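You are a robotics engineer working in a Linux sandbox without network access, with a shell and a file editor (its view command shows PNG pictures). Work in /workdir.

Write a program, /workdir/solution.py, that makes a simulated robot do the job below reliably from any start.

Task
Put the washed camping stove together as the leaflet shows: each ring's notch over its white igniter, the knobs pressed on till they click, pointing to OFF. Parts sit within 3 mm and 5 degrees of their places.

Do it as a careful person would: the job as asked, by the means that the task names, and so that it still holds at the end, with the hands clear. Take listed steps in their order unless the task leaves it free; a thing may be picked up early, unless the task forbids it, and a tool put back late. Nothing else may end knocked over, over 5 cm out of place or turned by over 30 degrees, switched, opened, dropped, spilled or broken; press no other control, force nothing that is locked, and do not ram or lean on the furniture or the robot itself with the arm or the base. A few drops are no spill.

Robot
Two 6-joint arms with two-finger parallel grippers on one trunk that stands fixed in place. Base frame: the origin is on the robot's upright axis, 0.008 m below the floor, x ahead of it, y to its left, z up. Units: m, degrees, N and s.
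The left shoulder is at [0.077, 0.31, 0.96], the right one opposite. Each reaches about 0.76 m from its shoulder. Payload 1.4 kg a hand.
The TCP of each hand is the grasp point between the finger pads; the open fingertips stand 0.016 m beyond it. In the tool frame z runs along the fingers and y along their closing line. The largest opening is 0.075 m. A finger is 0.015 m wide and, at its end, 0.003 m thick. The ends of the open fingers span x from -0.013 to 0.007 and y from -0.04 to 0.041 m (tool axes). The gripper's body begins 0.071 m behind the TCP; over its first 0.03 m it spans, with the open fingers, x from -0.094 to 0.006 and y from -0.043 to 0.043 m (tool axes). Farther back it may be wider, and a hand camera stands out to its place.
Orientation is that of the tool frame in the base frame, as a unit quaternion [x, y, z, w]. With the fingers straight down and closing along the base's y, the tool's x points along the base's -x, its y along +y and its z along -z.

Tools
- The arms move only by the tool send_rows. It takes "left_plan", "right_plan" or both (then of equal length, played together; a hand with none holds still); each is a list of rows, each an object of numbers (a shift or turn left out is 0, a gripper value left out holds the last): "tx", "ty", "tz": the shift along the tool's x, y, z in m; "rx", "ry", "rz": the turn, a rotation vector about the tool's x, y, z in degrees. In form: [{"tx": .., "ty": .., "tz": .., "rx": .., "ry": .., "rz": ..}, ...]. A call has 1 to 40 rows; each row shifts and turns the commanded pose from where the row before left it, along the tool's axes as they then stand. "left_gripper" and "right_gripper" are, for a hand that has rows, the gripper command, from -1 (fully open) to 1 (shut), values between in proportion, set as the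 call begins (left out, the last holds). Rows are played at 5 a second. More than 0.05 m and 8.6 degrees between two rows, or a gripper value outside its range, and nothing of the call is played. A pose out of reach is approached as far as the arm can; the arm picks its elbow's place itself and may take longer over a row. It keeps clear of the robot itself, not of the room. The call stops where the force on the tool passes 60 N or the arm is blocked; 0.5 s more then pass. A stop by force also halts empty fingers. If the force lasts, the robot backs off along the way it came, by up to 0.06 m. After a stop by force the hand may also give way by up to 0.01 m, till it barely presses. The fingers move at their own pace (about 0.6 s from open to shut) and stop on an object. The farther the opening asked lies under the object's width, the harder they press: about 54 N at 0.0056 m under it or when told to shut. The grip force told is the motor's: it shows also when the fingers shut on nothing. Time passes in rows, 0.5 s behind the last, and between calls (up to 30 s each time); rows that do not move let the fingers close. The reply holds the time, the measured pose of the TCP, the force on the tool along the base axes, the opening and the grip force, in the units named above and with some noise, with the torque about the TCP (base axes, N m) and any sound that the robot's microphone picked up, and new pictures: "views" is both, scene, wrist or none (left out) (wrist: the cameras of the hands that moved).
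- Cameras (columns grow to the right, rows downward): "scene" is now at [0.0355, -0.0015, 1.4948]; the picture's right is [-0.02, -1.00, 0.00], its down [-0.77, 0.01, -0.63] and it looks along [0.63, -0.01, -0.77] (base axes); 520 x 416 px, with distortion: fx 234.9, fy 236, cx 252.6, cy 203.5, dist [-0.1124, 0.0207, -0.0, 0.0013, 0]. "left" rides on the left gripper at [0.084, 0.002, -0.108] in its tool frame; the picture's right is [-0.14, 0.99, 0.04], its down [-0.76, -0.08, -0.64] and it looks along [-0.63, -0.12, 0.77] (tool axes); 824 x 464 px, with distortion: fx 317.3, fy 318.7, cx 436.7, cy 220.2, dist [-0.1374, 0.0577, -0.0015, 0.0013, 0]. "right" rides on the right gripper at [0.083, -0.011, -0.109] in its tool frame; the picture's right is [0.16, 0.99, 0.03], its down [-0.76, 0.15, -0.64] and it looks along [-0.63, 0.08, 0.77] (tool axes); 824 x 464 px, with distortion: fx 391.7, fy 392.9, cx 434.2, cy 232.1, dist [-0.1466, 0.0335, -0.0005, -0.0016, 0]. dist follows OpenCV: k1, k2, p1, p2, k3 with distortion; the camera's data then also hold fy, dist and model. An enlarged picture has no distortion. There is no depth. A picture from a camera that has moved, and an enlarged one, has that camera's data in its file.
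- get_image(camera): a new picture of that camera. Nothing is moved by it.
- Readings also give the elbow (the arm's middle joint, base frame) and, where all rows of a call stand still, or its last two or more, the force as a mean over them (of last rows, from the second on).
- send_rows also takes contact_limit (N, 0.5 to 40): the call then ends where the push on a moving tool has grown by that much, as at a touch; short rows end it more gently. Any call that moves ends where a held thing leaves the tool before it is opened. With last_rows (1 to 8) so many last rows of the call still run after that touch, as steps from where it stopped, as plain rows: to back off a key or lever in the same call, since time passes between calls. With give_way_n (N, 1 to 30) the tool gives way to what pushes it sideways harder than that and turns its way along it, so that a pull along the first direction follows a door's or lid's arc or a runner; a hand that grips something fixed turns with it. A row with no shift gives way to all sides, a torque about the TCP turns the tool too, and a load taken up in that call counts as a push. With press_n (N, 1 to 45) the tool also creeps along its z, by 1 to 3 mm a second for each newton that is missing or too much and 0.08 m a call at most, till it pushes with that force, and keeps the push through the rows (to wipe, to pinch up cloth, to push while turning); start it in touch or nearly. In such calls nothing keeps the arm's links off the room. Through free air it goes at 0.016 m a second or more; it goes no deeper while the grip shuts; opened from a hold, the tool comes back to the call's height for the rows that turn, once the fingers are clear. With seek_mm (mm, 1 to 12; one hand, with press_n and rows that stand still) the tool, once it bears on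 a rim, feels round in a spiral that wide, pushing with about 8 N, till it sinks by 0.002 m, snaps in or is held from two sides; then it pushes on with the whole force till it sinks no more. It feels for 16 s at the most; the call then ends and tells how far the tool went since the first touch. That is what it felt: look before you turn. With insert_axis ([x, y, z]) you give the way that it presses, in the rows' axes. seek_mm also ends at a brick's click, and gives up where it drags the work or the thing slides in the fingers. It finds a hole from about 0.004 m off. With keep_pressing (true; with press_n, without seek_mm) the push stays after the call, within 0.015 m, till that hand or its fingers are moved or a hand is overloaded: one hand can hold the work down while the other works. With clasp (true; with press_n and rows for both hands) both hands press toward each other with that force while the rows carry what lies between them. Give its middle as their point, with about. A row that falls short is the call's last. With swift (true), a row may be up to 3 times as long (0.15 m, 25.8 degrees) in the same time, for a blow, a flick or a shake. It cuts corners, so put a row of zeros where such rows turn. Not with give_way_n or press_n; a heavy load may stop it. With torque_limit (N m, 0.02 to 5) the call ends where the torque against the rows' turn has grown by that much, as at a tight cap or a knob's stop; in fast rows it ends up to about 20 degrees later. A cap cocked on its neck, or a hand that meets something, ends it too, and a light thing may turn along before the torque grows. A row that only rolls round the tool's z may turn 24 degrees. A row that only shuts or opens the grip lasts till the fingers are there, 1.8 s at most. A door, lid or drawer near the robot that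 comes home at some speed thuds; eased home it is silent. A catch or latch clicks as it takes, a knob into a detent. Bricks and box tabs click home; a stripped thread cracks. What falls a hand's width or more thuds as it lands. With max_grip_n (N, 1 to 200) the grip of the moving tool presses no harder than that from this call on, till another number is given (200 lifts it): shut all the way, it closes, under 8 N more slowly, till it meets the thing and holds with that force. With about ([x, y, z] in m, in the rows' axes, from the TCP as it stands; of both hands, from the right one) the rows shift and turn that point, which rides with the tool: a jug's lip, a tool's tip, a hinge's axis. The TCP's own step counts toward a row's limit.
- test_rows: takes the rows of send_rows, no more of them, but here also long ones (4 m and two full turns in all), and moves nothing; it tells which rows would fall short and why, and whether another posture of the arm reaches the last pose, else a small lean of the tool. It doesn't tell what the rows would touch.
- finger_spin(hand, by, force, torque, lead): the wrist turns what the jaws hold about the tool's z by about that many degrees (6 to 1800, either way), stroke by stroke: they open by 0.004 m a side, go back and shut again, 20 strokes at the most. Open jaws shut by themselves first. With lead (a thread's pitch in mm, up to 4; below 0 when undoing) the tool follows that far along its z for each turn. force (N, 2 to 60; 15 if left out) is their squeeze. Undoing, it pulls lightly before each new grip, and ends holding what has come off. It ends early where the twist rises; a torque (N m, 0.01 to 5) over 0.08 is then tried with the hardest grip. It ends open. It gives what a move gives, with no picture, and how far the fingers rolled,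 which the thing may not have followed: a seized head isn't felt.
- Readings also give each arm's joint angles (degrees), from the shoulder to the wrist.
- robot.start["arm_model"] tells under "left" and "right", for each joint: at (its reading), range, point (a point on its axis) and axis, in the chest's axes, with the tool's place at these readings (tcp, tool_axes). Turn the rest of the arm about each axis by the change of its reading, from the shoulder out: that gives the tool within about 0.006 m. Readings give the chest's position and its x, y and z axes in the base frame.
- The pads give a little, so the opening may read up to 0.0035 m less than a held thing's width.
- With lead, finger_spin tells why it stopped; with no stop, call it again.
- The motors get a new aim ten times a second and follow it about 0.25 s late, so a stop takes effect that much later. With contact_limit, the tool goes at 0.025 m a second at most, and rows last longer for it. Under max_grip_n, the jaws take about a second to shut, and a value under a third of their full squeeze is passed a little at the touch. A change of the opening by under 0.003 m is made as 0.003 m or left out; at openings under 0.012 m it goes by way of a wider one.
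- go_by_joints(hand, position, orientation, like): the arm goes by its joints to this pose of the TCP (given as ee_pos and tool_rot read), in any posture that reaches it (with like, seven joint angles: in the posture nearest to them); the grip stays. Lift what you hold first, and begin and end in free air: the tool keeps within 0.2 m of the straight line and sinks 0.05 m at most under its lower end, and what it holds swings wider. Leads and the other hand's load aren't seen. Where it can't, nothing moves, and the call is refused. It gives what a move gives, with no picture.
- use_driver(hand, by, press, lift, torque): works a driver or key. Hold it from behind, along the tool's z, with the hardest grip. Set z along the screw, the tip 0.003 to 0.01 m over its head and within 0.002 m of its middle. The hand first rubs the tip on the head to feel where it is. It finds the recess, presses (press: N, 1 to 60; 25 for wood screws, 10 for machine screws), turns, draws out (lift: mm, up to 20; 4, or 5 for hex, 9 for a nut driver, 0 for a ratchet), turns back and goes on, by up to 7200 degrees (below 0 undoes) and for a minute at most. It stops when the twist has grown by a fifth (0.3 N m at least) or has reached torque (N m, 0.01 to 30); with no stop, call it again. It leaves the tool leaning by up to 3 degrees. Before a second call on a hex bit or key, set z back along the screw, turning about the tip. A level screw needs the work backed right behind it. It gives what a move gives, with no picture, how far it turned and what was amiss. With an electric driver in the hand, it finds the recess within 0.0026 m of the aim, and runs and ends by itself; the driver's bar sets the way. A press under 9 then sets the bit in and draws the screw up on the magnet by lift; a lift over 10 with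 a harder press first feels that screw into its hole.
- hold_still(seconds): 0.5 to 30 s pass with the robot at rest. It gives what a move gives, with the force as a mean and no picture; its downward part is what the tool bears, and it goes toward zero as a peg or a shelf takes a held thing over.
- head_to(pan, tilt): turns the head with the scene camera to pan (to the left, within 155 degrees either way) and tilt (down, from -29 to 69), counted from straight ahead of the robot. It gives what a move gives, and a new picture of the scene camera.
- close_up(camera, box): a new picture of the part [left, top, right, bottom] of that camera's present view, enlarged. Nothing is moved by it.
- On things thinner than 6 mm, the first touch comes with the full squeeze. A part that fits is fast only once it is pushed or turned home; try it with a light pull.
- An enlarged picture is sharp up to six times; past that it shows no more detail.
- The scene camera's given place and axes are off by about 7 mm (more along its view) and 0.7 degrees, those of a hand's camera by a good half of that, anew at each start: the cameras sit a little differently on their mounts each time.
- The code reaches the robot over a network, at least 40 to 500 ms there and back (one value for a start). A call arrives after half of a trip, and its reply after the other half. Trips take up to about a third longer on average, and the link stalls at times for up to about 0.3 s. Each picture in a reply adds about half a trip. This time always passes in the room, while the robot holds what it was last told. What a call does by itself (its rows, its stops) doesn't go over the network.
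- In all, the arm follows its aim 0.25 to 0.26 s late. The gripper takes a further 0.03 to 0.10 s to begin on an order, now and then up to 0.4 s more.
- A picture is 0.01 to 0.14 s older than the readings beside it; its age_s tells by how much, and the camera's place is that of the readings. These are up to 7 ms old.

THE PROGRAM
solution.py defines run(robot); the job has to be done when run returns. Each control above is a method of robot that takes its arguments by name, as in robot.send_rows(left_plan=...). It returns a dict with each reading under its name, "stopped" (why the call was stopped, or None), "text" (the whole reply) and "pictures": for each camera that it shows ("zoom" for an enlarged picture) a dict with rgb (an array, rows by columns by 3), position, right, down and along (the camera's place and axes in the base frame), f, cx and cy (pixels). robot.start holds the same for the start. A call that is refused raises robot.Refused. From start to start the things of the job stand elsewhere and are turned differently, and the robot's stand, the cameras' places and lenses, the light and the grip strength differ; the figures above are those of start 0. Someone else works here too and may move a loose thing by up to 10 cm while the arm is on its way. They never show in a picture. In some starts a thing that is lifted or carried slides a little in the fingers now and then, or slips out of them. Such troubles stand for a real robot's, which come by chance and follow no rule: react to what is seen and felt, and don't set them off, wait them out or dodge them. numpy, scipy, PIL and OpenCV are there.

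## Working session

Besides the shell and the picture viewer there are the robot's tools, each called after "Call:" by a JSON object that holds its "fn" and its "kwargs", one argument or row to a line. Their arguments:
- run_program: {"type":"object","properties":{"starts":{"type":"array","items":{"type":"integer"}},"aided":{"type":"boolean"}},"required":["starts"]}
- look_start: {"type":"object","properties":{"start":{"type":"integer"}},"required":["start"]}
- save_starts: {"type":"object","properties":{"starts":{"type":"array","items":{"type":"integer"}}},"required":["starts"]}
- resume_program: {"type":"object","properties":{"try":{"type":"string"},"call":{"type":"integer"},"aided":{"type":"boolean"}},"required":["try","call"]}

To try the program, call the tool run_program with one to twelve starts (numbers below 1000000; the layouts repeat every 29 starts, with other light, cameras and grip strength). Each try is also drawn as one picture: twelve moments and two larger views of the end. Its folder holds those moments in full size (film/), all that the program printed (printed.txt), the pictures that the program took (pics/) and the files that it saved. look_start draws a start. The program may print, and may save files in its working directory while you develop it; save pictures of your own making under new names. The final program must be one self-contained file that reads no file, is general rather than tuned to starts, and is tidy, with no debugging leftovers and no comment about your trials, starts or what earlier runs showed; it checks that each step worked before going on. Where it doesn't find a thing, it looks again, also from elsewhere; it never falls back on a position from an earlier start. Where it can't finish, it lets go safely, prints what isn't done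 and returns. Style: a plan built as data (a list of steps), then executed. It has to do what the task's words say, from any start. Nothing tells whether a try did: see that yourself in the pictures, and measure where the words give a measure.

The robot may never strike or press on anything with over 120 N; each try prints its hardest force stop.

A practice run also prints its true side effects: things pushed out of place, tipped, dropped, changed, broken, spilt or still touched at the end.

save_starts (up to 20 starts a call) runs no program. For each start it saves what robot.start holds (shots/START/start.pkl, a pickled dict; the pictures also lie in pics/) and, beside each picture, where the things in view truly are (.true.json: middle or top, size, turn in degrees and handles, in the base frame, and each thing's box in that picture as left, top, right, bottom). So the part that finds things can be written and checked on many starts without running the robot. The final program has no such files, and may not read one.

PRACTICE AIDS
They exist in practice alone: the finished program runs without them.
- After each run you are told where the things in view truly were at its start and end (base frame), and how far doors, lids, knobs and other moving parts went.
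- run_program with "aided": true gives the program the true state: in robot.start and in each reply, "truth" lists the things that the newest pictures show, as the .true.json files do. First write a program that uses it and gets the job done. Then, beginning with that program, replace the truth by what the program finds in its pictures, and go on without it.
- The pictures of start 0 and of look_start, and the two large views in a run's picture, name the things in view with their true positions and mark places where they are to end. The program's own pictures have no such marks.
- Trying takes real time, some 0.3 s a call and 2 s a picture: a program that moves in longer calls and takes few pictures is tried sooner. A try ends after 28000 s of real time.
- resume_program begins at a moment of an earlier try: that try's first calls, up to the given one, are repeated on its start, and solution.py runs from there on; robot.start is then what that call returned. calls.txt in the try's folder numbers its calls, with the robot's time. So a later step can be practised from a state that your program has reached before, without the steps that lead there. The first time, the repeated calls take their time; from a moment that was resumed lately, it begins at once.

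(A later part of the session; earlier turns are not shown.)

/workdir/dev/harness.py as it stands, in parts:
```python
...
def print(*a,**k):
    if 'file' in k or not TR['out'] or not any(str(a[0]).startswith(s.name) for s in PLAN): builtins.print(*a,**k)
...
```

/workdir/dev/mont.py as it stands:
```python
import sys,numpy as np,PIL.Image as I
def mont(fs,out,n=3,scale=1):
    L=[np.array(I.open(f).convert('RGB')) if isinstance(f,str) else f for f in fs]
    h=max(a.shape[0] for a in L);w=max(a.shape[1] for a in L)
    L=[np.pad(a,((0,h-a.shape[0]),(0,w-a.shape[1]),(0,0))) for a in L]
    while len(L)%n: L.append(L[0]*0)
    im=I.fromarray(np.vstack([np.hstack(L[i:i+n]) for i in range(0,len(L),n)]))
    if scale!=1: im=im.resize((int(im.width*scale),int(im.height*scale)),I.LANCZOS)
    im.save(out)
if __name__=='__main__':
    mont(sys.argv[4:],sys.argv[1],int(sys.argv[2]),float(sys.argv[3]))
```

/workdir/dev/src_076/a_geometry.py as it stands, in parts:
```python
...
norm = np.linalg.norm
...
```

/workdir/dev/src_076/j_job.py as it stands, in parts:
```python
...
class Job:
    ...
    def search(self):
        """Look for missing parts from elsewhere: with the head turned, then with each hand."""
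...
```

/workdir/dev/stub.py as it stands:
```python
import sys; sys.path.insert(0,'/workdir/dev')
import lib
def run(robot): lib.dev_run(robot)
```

Call:
{"fn": "run_program", "kwargs": {
  "starts": [416,417,418,419,420,421,422,423,424,425]
}}

```text
start 416: the program ran to its end; ended at 928 s after 815 calls; force stops 0; side effects: none; picture: runs/077_start416/film.png
truly, at the start (base frame, m): medium burner ring middle [0.495, -0.082, 0.748], turned -131.0 degrees; medium burner cap middle [0.339, 0.215, 0.741], turned -85.0 degrees; pan support middle [0.33, 0.616, 0.758], turned 146.0 degrees; small burner ring middle [0.409, 0.051, 0.748], turned 2.0 degrees; small burner cap middle [0.423, -0.027, 0.741], turned -6.0 degrees; pan support middle [0.544, 0.631, 0.758], turned -87.0 degrees; large burner ring middle [0.283, 0.465, 0.748], turned 89.0 degrees; large burner cap middle [0.331, 0.38, 0.741], turned 9.0 degrees; pan support middle [0.742, -0.056, 0.758], turned 62.0 degrees; stove knob middle [0.619, -0.191, 0.748], turned 58.0 degrees; stove knob middle [0.338, 0.278, 0.748], turned -137.0 degrees; stove knob middle [0.629, 0.008, 0.748], turned 45.0 degrees; camping stove middle [0.554, 0.297, 0.772], turned -79.0 degrees
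truly, at the end (base frame, m): medium burner ring middle [0.546, 0.448, 0.8], turned -78.0 degrees; medium burner cap middle [0.546, 0.448, 0.812], turned -134.0 degrees; pan support middle [0.545, 0.448, 0.808], turned 102.0 degrees; small burner ring middle [0.576, 0.301, 0.8], turned -79.0 degrees; small burner cap middle [0.576, 0.301, 0.812], turned 20.0 degrees; pan support middle [0.576, 0.302, 0.808], turned -78.0 degrees; large burner ring middle [0.606, 0.154, 0.8], turned -79.0 degrees; large burner cap middle [0.607, 0.154, 0.812], turned 50.0 degrees; pan support middle [0.605, 0.155, 0.808], turned 11.0 degrees; stove knob middle [0.492, 0.131, 0.806], turned -79.0 degrees; stove knob middle [0.432, 0.425, 0.806], turned -78.0 degrees; stove knob middle [0.462, 0.278, 0.806], turned -79.0 degrees
The stove is put together.

start 417: the program ran to its end; ended at 839 s after 718 calls; force stops 0; side effects: none; picture: runs/077_start417/film.png
truly, at the start (base frame, m): medium burner ring middle [0.339, -0.281, 0.756], turned 146.0 degrees; medium burner cap middle [0.368, -0.132, 0.748], turned 100.0 degrees; pan support middle [0.475, 0.317, 0.767], turned -15.0 degrees; small burner ring middle [0.464, -0.395, 0.756], turned -72.0 degrees; small burner cap middle [0.421, 0.128, 0.748], turned -163.0 degrees; pan support middle [0.749, 0.28, 0.767], turned -16.0 degrees; large burner ring middle [0.52, 0.466, 0.756], turned 158.0 degrees; large burner cap middle [0.347, -0.385, 0.748], turned -100.0 degrees; pan support middle [0.62, -0.426, 0.767], turned 117.0 degrees; stove knob middle [0.43, -0.342, 0.756], turned -61.0 degrees; stove knob middle [0.351, -0.033, 0.756], turned -121.0 degrees; stove knob middle [0.366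, -0.559, 0.756], turned 6.0 degrees
truly, at the end (base frame, m): medium burner ring middle [0.626, 0.116, 0.814], turned -97.0 degrees; medium burner cap middle [0.625, 0.116, 0.827], turned 106.0 degrees; pan support middle [0.603, -0.049, 0.823], turned -98.0 degrees; small burner ring middle [0.603, -0.05, 0.814], turned -98.0 degrees; small burner cap middle [0.603, -0.05, 0.827], turned -141.0 degrees; pan support middle [0.626, 0.117, 0.823], turned -8.0 degrees; large burner ring middle [0.579, -0.216, 0.814], turned -98.0 degrees; large burner cap middle [0.578, -0.216, 0.827], turned -154.0 degrees; pan support middle [0.579, -0.216, 0.823], turned 82.0 degrees; stove knob middle [0.474, -0.032, 0.821], turned -98.0 degrees; stove knob middle [0.497, 0.134, 0.821], turned -98.0 degrees; stove knob middle [0.451, -0.198, 0.821], turned -97.0 degrees
The stove is put together.

start 418: the program ran to its end; ended at 933 s after 674 calls; force stops 0; side effects: none; picture: runs/077_start418/film.png
truly, at the start (base frame, m): medium burner ring middle [0.352, -0.06, 0.75], turned -8.0 degrees; medium burner cap middle [0.395, 0.139, 0.742], turned 39.0 degrees; pan support middle [0.486, 0.449, 0.761], turned -4.0 degrees; small burner ring middle [0.379, -0.204, 0.75], turned 74.0 degrees; small burner cap middle [0.353, -0.149, 0.742], turned -112.0 degrees; pan support middle [0.723, 0.455, 0.761], turned 91.0 degrees; large burner ring middle [0.431, -0.374, 0.75], turned 111.0 degrees; large burner cap middle [0.369, 0.044, 0.742], turned -83.0 degrees; pan support middle [0.585, -0.272, 0.761], turned -107.0 degrees; stove knob middle [0.607, 0.39, 0.75], turned -101.0 degrees; stove knob middle [0.325, 0.199, 0.75], turned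 141.0 degrees; stove knob middle [0.43, -0.255, 0.75], turned 129.0 degrees; camping stove middle [0.579, 0.076, 0.777], turned -93.0 degrees
truly, at the end (base frame, m): medium burner ring middle [0.612, 0.242, 0.808], turned -94.0 degrees; medium burner cap middle [0.611, 0.242, 0.821], turned 36.0 degrees; pan support middle [0.603, 0.076, 0.817], turned -3.0 degrees; small burner ring middle [0.603, 0.075, 0.808], turned -92.0 degrees; small burner cap middle [0.602, 0.076, 0.821], turned -84.0 degrees; pan support middle [0.613, 0.242, 0.817], turned 87.0 degrees; large burner ring middle [0.595, -0.092, 0.808], turned -93.0 degrees; large burner cap middle [0.596, -0.092, 0.821], turned -71.0 degrees; pan support middle [0.595, -0.092, 0.817], turned -93.0 degrees; stove knob middle [0.483, 0.249, 0.815], turned -94.0 degrees; stove knob middle [0.474, 0.082, 0.815], turned -93.0 degrees; stove knob middle [0.465, -0.085, 0.815], turned -93.0 degrees
The stove is put together.

start 419: the program ran to its end; ended at 957 s after 755 calls; force stops 0; side effects: none; picture: runs/077_start419/film.png
truly, at the start (base frame, m): medium burner ring middle [0.369, -0.491, 0.758], turned 129.0 degrees; medium burner cap middle [0.385, -0.012, 0.75], turned -85.0 degrees; pan support middle [0.499, 0.402, 0.768], turned -15.0 degrees; small burner ring middle [0.45, 0.285, 0.758], turned -32.0 degrees; small burner cap middle [0.343, -0.152, 0.75], turned 154.0 degrees; pan support middle [0.771, 0.398, 0.768], turned -76.0 degrees; large burner ring middle [0.417, -0.318, 0.758], turned -119.0 degrees; large burner cap middle [0.437, 0.206, 0.75], turned -108.0 degrees; pan support middle [0.623, -0.319, 0.768], turned -129.0 degrees; stove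 knob middle [0.476, -0.384, 0.758], turned 173.0 degrees; stove knob middle [0.411, 0.056, 0.758], turned -156.0 degrees; stove knob middle [0.357, -0.249, 0.758], turned -84.0 degrees; camping stove middle [0.605, 0.036, 0.784], turned -95.0 degrees
truly, at the end (base frame, m): medium burner ring middle [0.645, 0.195, 0.814], turned -95.0 degrees; medium burner cap middle [0.646, 0.195, 0.827], turned -90.0 degrees; pan support middle [0.629, 0.035, 0.822], turned -95.0 degrees; small burner ring middle [0.629, 0.034, 0.814], turned -94.0 degrees; small burner cap middle [0.629, 0.034, 0.827], turned -152.0 degrees; pan support middle [0.645, 0.195, 0.822], turned -96.0 degrees; large burner ring middle [0.615, -0.127, 0.814], turned -97.0 degrees; large burner cap middle [0.616, -0.127, 0.827], turned -112.0 degrees; pan support middle [0.614, -0.127, 0.822], turned -95.0 degrees; stove knob middle [0.489, -0.115, 0.821], turned -95.0 degrees; stove knob middle [0.52, 0.207, 0.821], turned -95.0 degrees; stove knob middle [0.504, 0.046, 0.821], turned -95.0 degrees
seat the rings with their notches over the igniters: the medium ring is not where it was
The stove is put together.

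start 420: the program ran to its end; ended at 983 s after 770 calls; force stops 0; side effects: none; picture: runs/077_start420/film.png
truly, at the start (base frame, m): medium burner ring middle [0.395, -0.05, 0.745], turned 134.0 degrees; medium burner cap middle [0.373, 0.027, 0.739], turned -62.0 degrees; pan support middle [0.391, 0.493, 0.755], turned 11.0 degrees; small burner ring middle [0.631, -0.379, 0.745], turned 0.0 degrees; small burner cap middle [0.343, 0.218, 0.739], turned -158.0 degrees; pan support middle [0.612, 0.599, 0.755], turned 162.0 degrees; large burner ring middle [0.517, -0.199, 0.745], turned 45.0 degrees; large burner cap middle [0.563, -0.314, 0.739], turned -106.0 degrees; pan support middle [0.698, -0.269, 0.755], turned 5.0 degrees; stove knob middle [0.295, 0.359, 0.745], turned -73.0 degrees; stove knob middle [0.354, 0.128, 0.745], turned 133.0 degrees; stove knob middle [0.455, -0.198, 0.745], turned 169.0 degrees; camping stove middle [0.555, 0.146, 0.77], turned -81.0 degrees
truly, at the end (base frame, m): medium burner ring middle [0.554, 0.299, 0.798], turned -81.0 degrees; medium burner cap middle [0.554, 0.299, 0.81], turned -54.0 degrees; pan support middle [0.577, 0.149, 0.806], turned 9.0 degrees; small burner ring middle [0.578, 0.149, 0.798], turned -81.0 degrees; small burner cap middle [0.577, 0.149, 0.81], turned 120.0 degrees; pan support middle [0.554, 0.299, 0.806], turned 99.0 degrees; large burner ring middle [0.6, 0.001, 0.798], turned -81.0 degrees; large burner cap middle [0.6, 0.001, 0.81], turned -52.0 degrees; pan support middle [0.6, 0.001, 0.806], turned 8.0 degrees; stove knob middle [0.439, 0.282, 0.804], turned -80.0 degrees; stove knob middle [0.462, 0.132, 0.804], turned -81.0 degrees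; stove knob middle [0.484, -0.017, 0.804], turned -81.0 degrees
The stove is put together.

start 421: the program ran to its end; ended at 95 s after 54 calls; force stops 0; side effects: none; picture: runs/077_start421/film.png
truly, at the start (base frame, m): medium burner ring middle [0.355, -0.284, 0.743], turned 77.0 degrees; medium burner cap middle [0.395, 0.226, 0.736], turned -172.0 degrees; pan support middle [0.463, 0.536, 0.753], turned 117.0 degrees; small burner ring middle [0.421, -0.394, 0.743], turned 123.0 degrees; small burner cap middle [0.339, -0.073, 0.736], turned -86.0 degrees; pan support middle [0.674, 0.5, 0.753], turned -21.0 degrees; large burner ring middle [0.417, 0.296, 0.743], turned -96.0 degrees; large burner cap middle [0.377, 0.044, 0.736], turned -114.0 degrees; pan support middle [0.611, -0.231, 0.753], turned 174.0 degrees; stove knob middle [0.405, 0.146, 0.743], turned -26.0 degrees; stove knob middle [0.326, -0.156, 0.743], turned -132.0 degrees; stove knob middle [0.355, -0.019, 0.743], turned -75.0 degrees; camping stove middle [0.581, 0.112, 0.769], turned -95.0 degrees
truly, at the end (base frame, m): medium burner ring middle [0.355, -0.284, 0.743], turned 77.0 degrees; pan support middle [0.463, 0.536, 0.753], turned 117.0 degrees; small burner ring middle [0.421, -0.394, 0.743], turned 123.0 degrees; small burner cap middle [0.339, -0.073, 0.736], turned -86.0 degrees; pan support middle [0.674, 0.5, 0.753], turned -21.0 degrees; large burner ring middle [0.417, 0.296, 0.743], turned -96.0 degrees; large burner cap middle [0.377, 0.044, 0.736], turned -114.0 degrees; pan support middle [0.611, -0.231, 0.753], turned 174.0 degrees; stove knob middle [0.405, 0.146, 0.743], turned -26.0 degrees; stove knob middle [0.326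, -0.156, 0.743], turned -132.0 degrees; stove knob middle [0.355, -0.019, 0.743], turned -75.0 degrees; camping stove middle [0.581, 0.112, 0.769], turned -95.0 degrees; stove leaflet middle [0.874, 0.051, 0.872], turned -93.0 degrees
learn the arms' errors: the left hand's camera does not make out the stove
learn the arms' errors: the left hand's camera does not make out the stove
learn the arms' errors: the left hand's camera does not make out the stove
Not done: seat the rings with their notches over the igniters; put the caps on the rings; set the pan supports into the wells; press the knobs on, pointing to OFF

start 422: the program ran to its end; ended at 979 s after 870 calls; force stops 0; side effects: none; picture: runs/077_start422/film.png
truly, at the start (base frame, m): medium burner ring middle [0.355, -0.175, 0.751], turned -64.0 degrees; medium burner cap middle [0.31, 0.215, 0.744], turned 51.0 degrees; pan support middle [0.318, 0.528, 0.762], turned -160.0 degrees; small burner ring middle [0.317, 0.396, 0.751], turned 136.0 degrees; small burner cap middle [0.314, 0.046, 0.744], turned 114.0 degrees; pan support middle [0.498, 0.594, 0.762], turned 1.0 degrees; large burner ring middle [0.536, -0.208, 0.751], turned 80.0 degrees; large burner cap middle [0.458, -0.303, 0.744], turned -67.0 degrees; pan support middle [0.736, -0.274, 0.762], turned 9.0 degrees; stove knob middle [0.365, -0.022, 0.751], turned 28.0 degrees; stove knob middle [0.304, 0.15, 0.751], turned -134.0 degrees; stove knob middle [0.611, -0.406, 0.751], turned -85.0 degrees; camping stove middle [0.524, 0.114, 0.778], turned -81.0 degrees
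truly, at the end (base frame, m): medium burner ring middle [0.523, 0.281, 0.809], turned -81.0 degrees; medium burner cap middle [0.522, 0.281, 0.822], turned 14.0 degrees; pan support middle [0.548, 0.118, 0.817], turned 98.0 degrees; small burner ring middle [0.548, 0.118, 0.809], turned -81.0 degrees; small burner cap middle [0.547, 0.118, 0.822], turned 77.0 degrees; pan support middle [0.523, 0.281, 0.817], turned 9.0 degrees; large burner ring middle [0.574, -0.046, 0.809], turned -81.0 degrees; large burner cap middle [0.573, -0.046, 0.822], turned 16.0 degrees; pan support middle [0.574, -0.045, 0.817], turned 9.0 degrees; stove knob middle [0.422, 0.098, 0.815], turned -81.0 degrees; stove knob middle [0.397, 0.261, 0.815], turned -81.0 degrees; stove knob middle [0.447, -0.065, 0.815], turned -80.0 degrees
seat the rings with their notches over the igniters: the left arm stopped in row 5 (left hand): the held thing left the tool; the commanded pose is now the measured one
The stove is put together.

start 423: the program ran to its end; ended at 1047 s after 842 calls; force stops 0; side effects: none; picture: runs/077_start423/film.png
truly, at the start (base frame, m): medium burner ring middle [0.6, -0.283, 0.761], turned -89.0 degrees; medium burner cap middle [0.442, -0.065, 0.754], turned -120.0 degrees; pan support middle [0.398, 0.511, 0.77], turned -39.0 degrees; small burner ring middle [0.373, 0.352, 0.761], turned 95.0 degrees; small burner cap middle [0.544, -0.199, 0.754], turned -28.0 degrees; pan support middle [0.689, 0.501, 0.77], turned 15.0 degrees; large burner ring middle [0.419, 0.026, 0.761], turned -158.0 degrees; large burner cap middle [0.405, 0.263, 0.754], turned 24.0 degrees; pan support middle [0.761, -0.16, 0.77], turned 59.0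 degrees; stove knob middle [0.45, -0.319, 0.761], turned 143.0 degrees; stove knob middle [0.419, 0.1, 0.761], turned -65.0 degrees; stove knob middle [0.405, 0.165, 0.761], turned -102.0 degrees; camping stove middle [0.596, 0.157, 0.784], turned -84.0 degrees
truly, at the end (base frame, m): medium burner ring middle [0.603, 0.304, 0.811], turned -84.0 degrees; medium burner cap middle [0.604, 0.303, 0.822], turned -100.0 degrees; pan support middle [0.604, 0.302, 0.819], turned -84.0 degrees; small burner ring middle [0.618, 0.158, 0.811], turned -85.0 degrees; small burner cap middle [0.618, 0.158, 0.822], turned 22.0 degrees; pan support middle [0.617, 0.159, 0.819], turned 6.0 degrees; large burner ring middle [0.632, 0.014, 0.811], turned -84.0 degrees; large burner cap middle [0.633, 0.014, 0.822], turned -60.0 degrees; pan support middle [0.631, 0.014, 0.819], turned 96.0 degrees; stove knob middle [0.52, 0.003, 0.817], turned -83.0 degrees; stove knob middle [0.505, 0.147, 0.817], turned -84.0 degrees; stove knob middle [0.491, 0.292, 0.817], turned -84.0 degrees
The stove is put together.

start 424: the program ran to its end; ended at 1254 s after 951 calls; force stops 0; side effects: none; picture: runs/077_start424/film.png
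truly, at the start (base frame, m): medium burner ring middle [0.534, -0.309, 0.76], turned -155.0 degrees; medium burner cap middle [0.342, 0.188, 0.753], turned -84.0 degrees; pan support middle [0.415, 0.482, 0.77], turned 23.0 degrees; small burner ring middle [0.347, 0.06, 0.76], turned 51.0 degrees; small burner cap middle [0.386, -0.035, 0.753], turned 128.0 degrees; pan support middle [0.685, 0.44, 0.77], turned -104.0 degrees; large burner ring middle [0.394, -0.116, 0.76], turned -172.0 degrees; large burner cap middle [0.423, -0.261, 0.753], turned 113.0 degrees; pan support middle [0.657, -0.308, 0.77], turned 24.0 degrees; stove knob middle [0.365, 0.293, 0.76], turned 153.0 degrees; stove knob middle [0.502, -0.423, 0.76], turned -51.0 degrees; stove knob middle [0.352, -0.171, 0.76], turned -168.0 degrees; camping stove middle [0.563, 0.081, 0.785], turned -87.0 degrees
truly, at the end (base frame, m): medium burner ring middle [0.585, 0.24, 0.815], turned -88.0 degrees; medium burner cap middle [0.584, 0.24, 0.827], turned -142.0 degrees; pan support middle [0.585, 0.239, 0.823], turned 2.0 degrees; small burner ring middle [0.592, 0.083, 0.815], turned -88.0 degrees; small burner cap middle [0.592, 0.083, 0.827], turned 100.0 degrees; pan support middle [0.592, 0.083, 0.823], turned -88.0 degrees; large burner ring middle [0.597, -0.074, 0.815], turned -88.0 degrees; large burner cap middle [0.596, -0.074, 0.827], turned -170.0 degrees; pan support middle [0.597, -0.075, 0.823], turned 2.0 degrees; stove knob middle [0.387, 0.291, 0.76], turned 140.0 degrees; stove knob middle [0.476, -0.079, 0.821], turned -88.0 degrees; stove knob middle [0.47, 0.078, 0.821], turned -91.0 degrees
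press the knobs on, pointing to OFF: something holds the left hand back
press the knobs on, pointing to OFF: something holds the left hand back
press the knobs on, pointing to OFF: something holds the left hand back
press the knobs on, pointing to OFF: something holds the left hand back
press the knobs on, pointing to OFF: something holds the left hand back
press the knobs on, pointing to OFF: something holds the left hand back
press the knobs on, pointing to OFF: something holds the left hand back
press the knobs on, pointing to OFF: something holds the left hand back
press the knobs on, pointing to OFF: something holds the left hand back
press the knobs on, pointing to OFF: something holds the left hand back
press the knobs on, pointing to OFF: something holds the left hand back
press the knobs on, pointing to OFF: something holds the left hand back
press the knobs on, pointing to OFF: something holds the left hand back
press the knobs on, pointing to OFF: something holds the left hand back
Not done: press the knobs on, pointing to OFF

start 425: the program ran to its end; ended at 957 s after 661 calls; force stops 0; side effects: none; picture: runs/077_start425/film.png
truly, at the start (base frame, m): medium burner ring middle [0.399, -0.139, 0.761], turned 172.0 degrees; medium burner cap middle [0.371, 0.257, 0.754], turned 107.0 degrees; pan support middle [0.464, 0.495, 0.771], turned 174.0 degrees; small burner ring middle [0.422, -0.334, 0.761], turned -93.0 degrees; small burner cap middle [0.411, -0.267, 0.754], turned 152.0 degrees; pan support middle [0.692, 0.445, 0.771], turned 164.0 degrees; large burner ring middle [0.344, -0.431, 0.761], turned 3.0 degrees; large burner cap middle [0.39, 0.134, 0.754], turned 36.0 degrees; pan support middle [0.54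, -0.347, 0.771], turned -168.0 degrees; stove knob middle [0.54, 0.344, 0.761], turned 51.0 degrees; stove knob middle [0.391, 0.013, 0.761], turned -133.0 degrees; stove knob middle [0.47, -0.472, 0.761], turned -16.0 degrees; camping stove middle [0.588, 0.058, 0.786], turned -92.0 degrees
truly, at the end (base frame, m): medium burner ring middle [0.617, 0.212, 0.815], turned -91.0 degrees; medium burner cap middle [0.617, 0.212, 0.827], turned 45.0 degrees; pan support middle [0.616, 0.213, 0.823], turned 178.0 degrees; small burner ring middle [0.611, 0.058, 0.815], turned -92.0 degrees; small burner cap middle [0.61, 0.058, 0.827], turned -166.0 degrees; pan support middle [0.611, 0.058, 0.823], turned 178.0 degrees; large burner ring middle [0.606, -0.097, 0.815], turned -92.0 degrees; large burner cap middle [0.606, -0.097, 0.827], turned 19.0 degrees; pan support middle [0.606, -0.098, 0.823], turned 178.0 degrees; stove knob middle [0.497, 0.217, 0.821], turned -93.0 degrees; stove knob middle [0.491, 0.062, 0.821], turned -93.0 degrees; stove knob middle [0.485, -0.093, 0.821], turned -92.0 degrees
The stove is put together.
```

```bash
cd /workdir && cp dev/stub.py solution.py; cd runs/077_start421; python ../../dev/mont.py /workdir/v/m421.png 2 0.7 $(ls pics/*left.png | sort -t/ -k2 -n | sed -n 2,5p)
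```

```text
(no output)
```

View /workdir/v/m421.png

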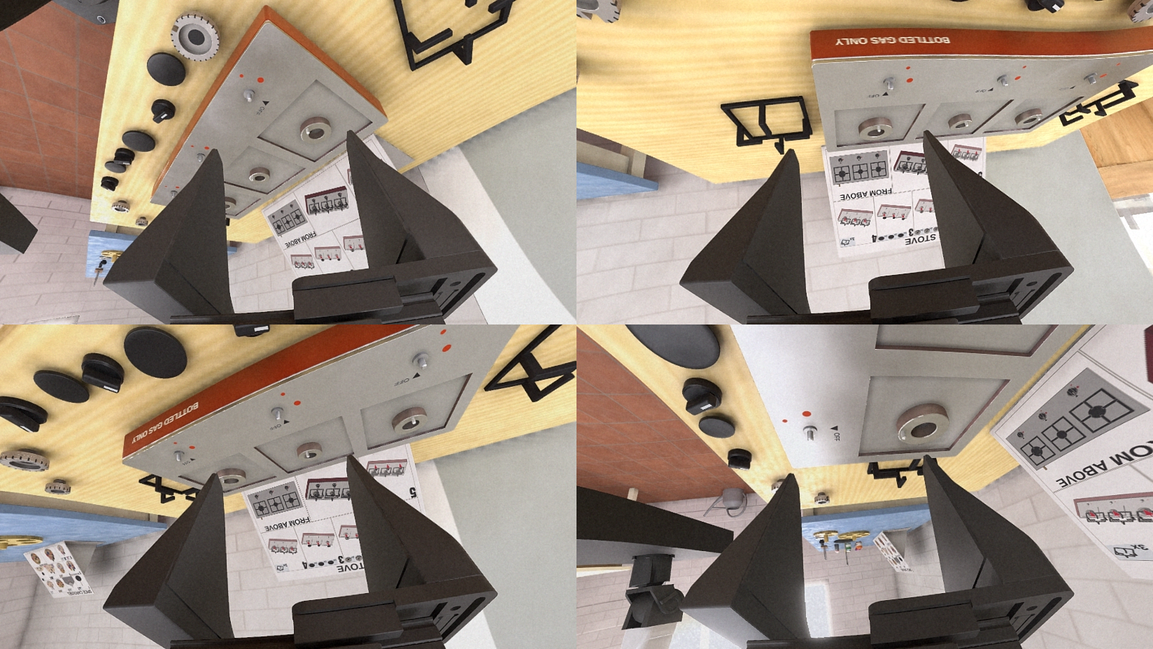

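Call:
{"fn": "run_program", "kwargs": {
  "starts": [421,424],
  "aided": true
}}

```text
start 421: the program ran to its end; ended at 96 s after 55 calls; force stops 0; side effects: none; picture: runs/078_start421/film.png
truly, at the start (base frame, m): medium burner ring middle [0.355, -0.284, 0.743], turned 77.0 degrees; medium burner cap middle [0.395, 0.226, 0.736], turned -172.0 degrees; pan support middle [0.463, 0.536, 0.753], turned 117.0 degrees; small burner ring middle [0.421, -0.394, 0.743], turned 123.0 degrees; small burner cap middle [0.339, -0.073, 0.736], turned -86.0 degrees; pan support middle [0.674, 0.5, 0.753], turned -21.0 degrees; large burner ring middle [0.417, 0.296, 0.743], turned -96.0 degrees; large burner cap middle [0.377, 0.044, 0.736], turned -114.0 degrees; pan support middle [0.611, -0.231, 0.753], turned 174.0 degrees; stove knob middle [0.405, 0.146, 0.743], turned -26.0 degrees; stove knob middle [0.326, -0.156, 0.743], turned -132.0 degrees; stove knob middle [0.355, -0.019, 0.743], turned -75.0 degrees; camping stove middle [0.581, 0.112, 0.769], turned -95.0 degrees
truly, at the end (base frame, m): medium burner ring middle [0.355, -0.284, 0.743], turned 77.0 degrees; medium burner cap middle [0.395, 0.226, 0.736], turned -172.0 degrees; pan support middle [0.463, 0.536, 0.753], turned 117.0 degrees; small burner ring middle [0.421, -0.394, 0.743], turned 123.0 degrees; small burner cap middle [0.339, -0.073, 0.736], turned -86.0 degrees; pan support middle [0.674, 0.5, 0.753], turned -21.0 degrees; large burner ring middle [0.417, 0.296, 0.743], turned -96.0 degrees; large burner cap middle [0.377, 0.044, 0.736], turned -114.0 degrees; pan support middle [0.611, -0.231, 0.753], turned 174.0 degrees; stove knob middle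 [0.405, 0.146, 0.743], turned -26.0 degrees; stove knob middle [0.326, -0.156, 0.743], turned -132.0 degrees; stove knob middle [0.355, -0.019, 0.743], turned -75.0 degrees; camping stove middle [0.581, 0.112, 0.769], turned -95.0 degrees; stove leaflet middle [0.874, 0.051, 0.872], turned -93.0 degrees
Not done: seat the rings with their notches over the igniters; put the caps on the rings; set the pan supports into the wells; press the knobs on, pointing to OFF
cpu 3

start 424: the program ran to its end; ended at 1294 s after 1023 calls; force stops 1, the hardest at 60 N; side effects: none; picture: runs/078_start424/film.png
truly, at the start (base frame, m): medium burner ring middle [0.534, -0.309, 0.76], turned -155.0 degrees; medium burner cap middle [0.342, 0.188, 0.753], turned -84.0 degrees; pan support middle [0.415, 0.482, 0.77], turned 23.0 degrees; small burner ring middle [0.347, 0.06, 0.76], turned 51.0 degrees; small burner cap middle [0.386, -0.035, 0.753], turned 128.0 degrees; pan support middle [0.685, 0.44, 0.77], turned -104.0 degrees; large burner ring middle [0.394, -0.116, 0.76], turned -172.0 degrees; large burner cap middle [0.423, -0.261, 0.753], turned 113.0 degrees; pan support middle [0.657, -0.308, 0.77], turned 24.0 degrees; stove knob middle [0.365, 0.293, 0.76], turned 153.0 degrees; stove knob middle [0.502, -0.423, 0.76], turned -51.0 degrees; stove knob middle [0.352, -0.171, 0.76], turned -168.0 degrees; camping stove middle [0.563, 0.081, 0.785], turned -87.0 degrees
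truly, at the end (base frame, m): medium burner ring middle [0.577, 0.239, 0.815], turned -87.0 degrees; medium burner cap middle [0.577, 0.239, 0.827], turned -141.0 degrees; pan support middle [0.577, 0.239, 0.823], turned 3.0 degrees; small burner ring middle [0.587, 0.082, 0.815], turned -87.0 degrees; small burner cap middle [0.587, 0.082, 0.827], turned 101.0 degrees; pan support middle [0.587, 0.083, 0.823], turned -87.0 degrees; large burner ring middle [0.596, -0.074, 0.815], turned -86.0 degrees; large burner cap middle [0.596, -0.073, 0.827], turned -169.0 degrees; pan support middle [0.596, -0.075, 0.823], turned 3.0 degrees; stove knob middle [0.456, 0.232, 0.821], turned -87.0 degrees; stove knob middle [0.475, -0.081, 0.821], turned -86.0 degrees; stove knob middle [0.465, 0.075, 0.821], turned -89.0 degrees
The stove is put together.
cpu 108
```

```bash
cd /workdir; ls runs | tail -30; grep -E "fingers|stove" runs/078_start421/trace.txt | cut -c1-250 | head -60
```

```text
068_start406
068_start407
068_start408
068_start409
068_start410
068_start411
068_start412
068_start413
068_start414
068_start415
069_start409
070_start409
071_start409
072_start409
073_start409
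074_start409
075_start409
076_start409
077_start416
077_start417
077_start418
077_start419
077_start420
077_start421
077_start422
077_start423
077_start424
077_start425
078_start421
078_start424
11 fingers left [sh 0.42 q 0.36 n 42] (-2.2 -6.6 -6.3 -0.0 0.0 -0.0)
13 fingers left [sh 0.49 q 0.42 n 49] (-1.5 4.8 -7.6 -0.0 -0.0 0.0)
15 fingers left [sh 0.38 q 0.33 n 38] (0.2 -7.4 -10.5 0.1 0.0 -0.0)
17 fingers left [sh 0.46 q 0.39 n 47] (-1.8 4.5 -7.2 -0.1 -0.1 0.1)
19 fingers left [sh 0.48 q 0.39 n 49] (-1.9 -6.7 -7.1 0.0 0.0 -0.0)
21 fingers left [sh 0.43 q 0.38 n 44] (-2.0 -6.6 -7.0 0.0 0.0 0.0)
21 SETBACK the left hand's camera does not make out the stove
26 fingers left [sh 0.49 q 0.39 n 49] (-1.7 4.7 -7.1 0.0 -0.0 0.0)
28 fingers left [sh 0.55 q 0.45 n 56] (-0.8 5.2 -8.8 0.0 -0.0 0.0)
30 fingers left [sh 0.43 q 0.35 n 43] (1.1 -7.8 -12.0 0.1 0.0 -0.0)
32 fingers left [sh 0.48 q 0.39 n 49] (-2.4 4.1 -6.2 -0.1 -0.1 0.1)
34 fingers left [sh 0.47 q 0.40 n 48] (-2.0 -6.6 -6.9 0.1 0.0 -0.1)
36 fingers left [sh 0.43 q 0.38 n 44] (-2.4 -6.4 -6.2 0.1 -0.0 -0.0)
36 SETBACK the left hand's camera does not make out the stove
41 fingers left [sh 0.42 q 0.35 n 43] (-0.5 -7.2 -9.3 0.0 -0.0 -0.1)
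43 fingers left [sh 0.51 q 0.42 n 52] (-1.1 5.0 -8.0 0.0 -0.0 -0.0)
45 fingers left [sh 0.43 q 0.38 n 43] (-1.3 -6.8 -8.1 0.1 -0.0 -0.1)
47 fingers left [sh 0.47 q 0.39 n 48] (-2.2 4.3 -6.4 -0.0 -0.1 0.1)
49 fingers left [sh 0.95 q 0.88 n 100] (-12.1 -2.9 10.1 -0.1 0.0 -0.0)
50 stove L [sh 0.94 q 0.84 n 295] (2.6 -9.6 -2.3 2.0 -0.2 -1.7)
52 stove L [sh 0.99 q 0.91 n 330] (-0.1 1.3 -0.1 0.3 -0.1 0.0)
52 SETBACK the left hand's camera does not make out the stove
```

```bash
cd /workdir; cat src/i_arm.py
```

```text
# ---------------------------------------------------------------- an arm

WIDEST = 0.075
SAFE_TWIST = 0.18        # newton metres about the closing line
HARD_PRESS = 18          # newtons that the joints' friction does not explain
BEARING = 8 * MM         # a tool that stays this far above its command is held up by more than friction


class Setback(Exception):
    """A step did not work out; the job looks again and has another go."""


class Arm:
    def __init__(self, robot, name):
        self.robot, self.name, self.side = robot, name, SIDES[name]
        self.calibration = Calibration(self.side)
        self.play = 0.0                  # of the shoulder's gear
        self.load = self.hold = None     # the part in the hand, and its pose in the tool frame
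        self.weight = 0.0                # of that part
        self.sounds = []
        self.reading = self.command = self.read_pose(robot.start)
        self.told_mount = self.mount = inv(self.reading) @ View(robot.start["pictures"][name]).told
        self.rest = tool_pose(PARKED * [1, self.side, 1], self.side * 70 * DEG, 12 * DEG)
        self.note(robot.start)

    def read_pose(self, reply):
        return frame(Rotation.from_quat(reply[f"{self.name}_tool_rot"]).as_matrix(), reply[f"{self.name}_ee_pos"])

    def note(self, reply):
        self.track(self.read_pose(reply))
        self.width = reply[f"{self.name}_width"]
        self.force = np.array(reply[f"{self.name}_ft_force"])
        self.sounds += re.findall(r"\w+", str(reply.get("heard") or ""))

    def track(self, reading):
        before, after = Posture(self.side, np.array([self.reading, reading])).angles[:, 0]
        self.play = np.clip(self.play + before - after, -BACKLASH, BACKLASH)
        self.calibration.fade(reading)
        self.reading = reading

    @property
    def bent(self):
        """The reading, moved by what the motors can't feel: the play of the shoulder and the flex of the links."""
        swing = Posture(self.side, self.reading).error_terms()[0]
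        return nudged(self.reading, self.play * swing - FLEX * offset(self.reading, self.command))

    @property
    def pose(self):
        return self.calibration.true_pose(self.bent)

    def leeway(self, poses):
        """How far the joints stay from their limits, both as they truly stand and as they are read."""
        return np.minimum(*Posture(self.side, np.array([poses, self.calibration.reading_for(poses)])).leeway)

    def send(self, commands, opening=None, pace=0.03, pause=0):
        """Lead the commanded pose through the given ones, by at most `pace` a row, as far as each is in reach."""
        rows, served = [], []
        for number, command in enumerate(commands, 1):
            step = offset(self.command, command)
            count = 1 + int(max(norm(step[:3]) / pace, norm(step[3:]) / (8 * DEG)))
            served += [number] * count
            for _ in range(count):
                shift, turn = step.reshape(2, 3) / count @ self.command[:3, :3]
                rows.append(dict(zip(("tx", "ty", "tz", "rx", "ry", "rz"), [*shift.tolist(), *(turn / DEG).tolist()])))
                self.command = nudged(self.command, step / count)
        rows, served = rows + [{}] * pause, served + [len(commands)] * pause
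        fingers = {} if opening is None else {f"{self.name}_gripper": float(max(1 - 2 * opening / WIDEST, -1))}
        for first in range(0, len(rows), 40):
            before, was_pressing = self.reading, self.force[2] > HARD_PRESS
            reply = self.robot.send_rows(**{f"{self.name}_plan": rows[first:first + 40]}, **fingers)
            self.note(reply)
            trace("send", self, len(rows), fingers, reply)  #DEV
            if reply["stopped"]:    # the command is now the pose at the stop, from which a pressing arm springs back
                self.command = before if was_pressing else self.reading
                raise Setback(f"the {self.name} arm {reply['stopped']}")
            if short := re.search(r"out of reach.*?row (\d+)", reply["text"]):
                self.command = self.reading
                return self.send(commands[served[first + int(short[1]) - 1]:], pace=pace)

    def carrying(self, readings, relief=0.0):
        """The commands that hold the tool at these readings under the weight of its load, less a relief."""
        if not self.load:
            return readings
        return Posture(self.side, readings).straining((self.weight - relief) * UP, self.hold[:3, 3])

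    @property
    def lag(self):
        """How far the tool stays above the place where its command would hold it in free air."""
        return (self.carrying(self.reading) - self.command)[2, 3]

    @property
    def may_droop(self):
        """Whether the load's weight twists it nearly as hard as the pads can hold."""
        return bool(self.weight * norm(apply(inv(self.hold), PADS)[:2]) > SAFE_TWIST)

    def weigh(self, trust):
        """Correct the weight of a freely hanging load by how far the arm sags."""
        if self.load:
            give = (self.carrying(self.reading) - self.carrying(self.reading, 1.0))[2, 3]
            usual = WEIGHT[self.load.kind]
            self.weight = np.clip(self.weight - trust * self.lag / give, 0.3 * usual, 3 * usual)

    def follow(self, path, opening=None, pace=0.03):
        self.send(self.carrying(self.calibration.reading_for(np.array(path))), opening, pace, pause=1)

    def rise(self, height):
        """Pull up lightly; tells whether the hand came along, which it doesn't while it holds what is fast."""
        start = self.pose
        self.follow([start, raised(start, height)], pace=0.01)
        return (self.pose - start)[2, 3] > height / 4

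    def settle(self, goal, tolerance, tries=8):
        """Work the soft joints toward a pose till the tool is over it; its height matters less."""
        for _ in range(tries):
            miss = offset(self.pose, goal)
            if norm(miss[:2]) < tolerance and abs(miss[2]) < 3 * MM and norm(miss[3:]) < 0.8 * DEG:
                break
            if distance(self.carrying(self.reading), self.command) > 0.04:
                raise Setback(f"something holds the {self.name} hand back")
            miss[2] = max(miss[2], -8 * MM) * (abs(miss[2]) > 2 * MM)
            self.send([nudged(self.command, miss)], pace=0.008)
            self.weigh(0.2)

    def lower(self, goal, stride):
        """Go down to a pose in strides, till the tool is there or bears on something; returns the height left."""
        miss = goal[:3, 3] - self.pose[:3, 3]
        for _ in range(20):
            if miss[2] > -0.8 * MM or self.lag > 2 * BEARING:
                break
            self.send([frame(origin=[*miss[:2], np.clip(miss[2], -stride, -2 * MM)]) @ self.command], pace=0.008)
            before, miss = miss, goal[:3, 3] - self.pose[:3, 3]
            trace("down", offset(goal, self.pose), self.lag)  #DEV
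            if miss[2] - before[2] < 0.7 * MM and (self.lag > BEARING or self.force[2] > 4):
                break
        return -miss[2]

    def press(self, force):
        """Push down on whatever the tool bears on, and a little outward if that spares the soft wrist."""
        posture = Posture(self.side, self.reading)
        outward = np.cross(posture.axes[1], UP)
        pushes = (share * force * (slant * outward - UP) for share in np.arange(1, 0, -0.02) for slant in np.arange(5) / 20)
        self.send([posture.straining(next(push for push in pushes if posture.give(push) < MOST_GIVE))], pace=0.02)

    def rub(self, goal):
        """Circle over a pose with the load barely bearing, so that a part which rests on a rim drops in."""
        middle = frame(origin=(goal - self.pose)[:3, 3] * [1, 1, 0]) @ self.carrying(self.reading, 1.0)
        spiral = np.tile(level(circle(1, 8), 0), (3, 1)) * np.linspace(3 * MM, 7 * MM, 24)[:, None]
        self.send([middle, *frame(origin=spiral) @ middle, middle], pace=0.008)

    def drag(self, way):
        """Slide what the fingers hold along the table, pulling only as hard as it takes."""
        start, force, come = self.reading, 3.0, 0.0
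        for _ in range(30):
            if come > norm(way) or force > 25:
                break
            posture = Posture(self.side, frame(origin=come * unit(way)) @ start)
            self.send([posture.straining(force * unit(way))], pace=0.008)
            before, come = come, (self.reading - start)[:3, 3] @ unit(way)
            force += np.clip(1 - (come - before) / (3 * MM), -1, 1) * 1.5
            trace("drag", force, come)  #DEV
        self.press(0)

    def set_fingers(self, opening):
        self.send([], opening, pause=1)

    def picture(self, box=None):
        view = take_picture(self.robot, self.name, box)
        self.track(view.told @ inv(self.told_mount))
        view.pose = self.pose @ self.mount
        return view

    def fingers(self):
        return finger_shape(round(self.width, 3)), self.pose

    def find_fingers(self):
        """Learn how the camera sits on its bracket from where it sees the open fingers."""
        view, (shape, tool) = self.picture(), self.fingers()
        _, start = match(view, shape, [tool], shifts(12 * MM, 1.5 * MM, view.pose[:3, :2].T), 1.5 * MM)[0]
        result = fit([view], shape, tool, [4 * MM] * 3 + [0.003] * 3, np.array([4, 3, 2, 1, 1]) * MM,
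                     about=view.pose, start=start)
        trace("fingers", self.name, result, offset(self.mount, inv(result.pose) @ view.pose))  #DEV
        if result.share > 0.6:
            self.mount = inv(result.pose) @ view.pose
        return result.share > 0.6
```

```bash
cd /workdir; cat runs/0[4-7]*/trace.txt 2>/dev/null | grep -E "^[0-9]+ fingers" | python -c "
import sys,re,numpy as np
L=set()
for l in sys.stdin:
    m=re.search(r'fingers (\w+) \[sh ([\d.]+).*\((.*)\)',l)
    v=[float(x) for x in m[3].split()]
    L.add((m[1],float(m[2]),*v[:3]))
L=sorted(L,key=lambda r:-np.linalg.norm(r[2:]))
print(len(L))
for r in L[:25]: print(r, round(np.linalg.norm(r[2:]),1))
A=np.array([r[2:] for r in L if r[1]>0.7]); print(A.mean(0),A.std(0))
print(sorted(r[1] for r in L)[:40])
"
```

```text
192
('left', 0.95, -12.1, -2.9, 10.1) 16.0
('left', 0.43, 1.1, -7.8, -12.0) 14.4
('left', 0.93, 7.2, -6.5, -8.9) 13.2
('left', 0.38, 0.2, -7.4, -10.5) 12.8
('left', 0.95, -6.5, 5.4, 9.1) 12.4
('left', 0.42, -0.5, -7.2, -9.3) 11.8
('left', 0.96, 6.1, -1.2, -9.9) 11.7
('left', 0.86, 7.0, 5.6, -7.3) 11.6
('right', 0.96, -4.9, 1.4, 10.3) 11.5
('left', 0.43, -1.3, -6.8, -8.1) 10.7
('right', 0.98, -6.4, -0.9, 8.1) 10.4
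('left', 0.94, -5.2, -3.1, 8.3) 10.3
('left', 0.55, -0.8, 5.2, -8.8) 10.3
('left', 0.91, 8.3, 2.8, -5.1) 10.1
('right', 0.98, 7.4, -3.9, -5.7) 10.1
('left', 0.91, 8.3, 2.8, -5.0) 10.1
('right', 0.93, -5.1, 4.1, 7.6) 10.0
('left', 0.48, -1.9, -6.7, -7.1) 9.9
('right', 0.96, -5.7, 3.3, 7.3) 9.8
('left', 0.43, -2.0, -6.6, -7.0) 9.8
('left', 0.96, 7.0, 5.2, -4.4) 9.8
('left', 0.47, -2.0, -6.6, -6.9) 9.8
('right', 0.97, -6.3, 0.8, 7.2) 9.6
('left', 0.51, -1.1, 5.0, -8.0) 9.5
('left', 0.42, -2.2, -6.6, -6.3) 9.4
[-0.09090909  0.41193182  0.81420455] [3.58559734 2.5783021  3.94429571]
[0.38, 0.42, 0.42, 0.43, 0.43, 0.43, 0.43, 0.46, 0.47, 0.47, 0.48, 0.48, 0.49, 0.49, 0.51, 0.55, 0.84, 0.85, 0.86, 0.86, 0.88, 0.89, 0.89, 0.9, 0.9, 0.9, 0.9, 0.91, 0.91, 0.91, 0.91, 0.91, 0.91, 0.91, 0.91, 0.91, 0.92, 0.92, 0.92, 0.92]
```

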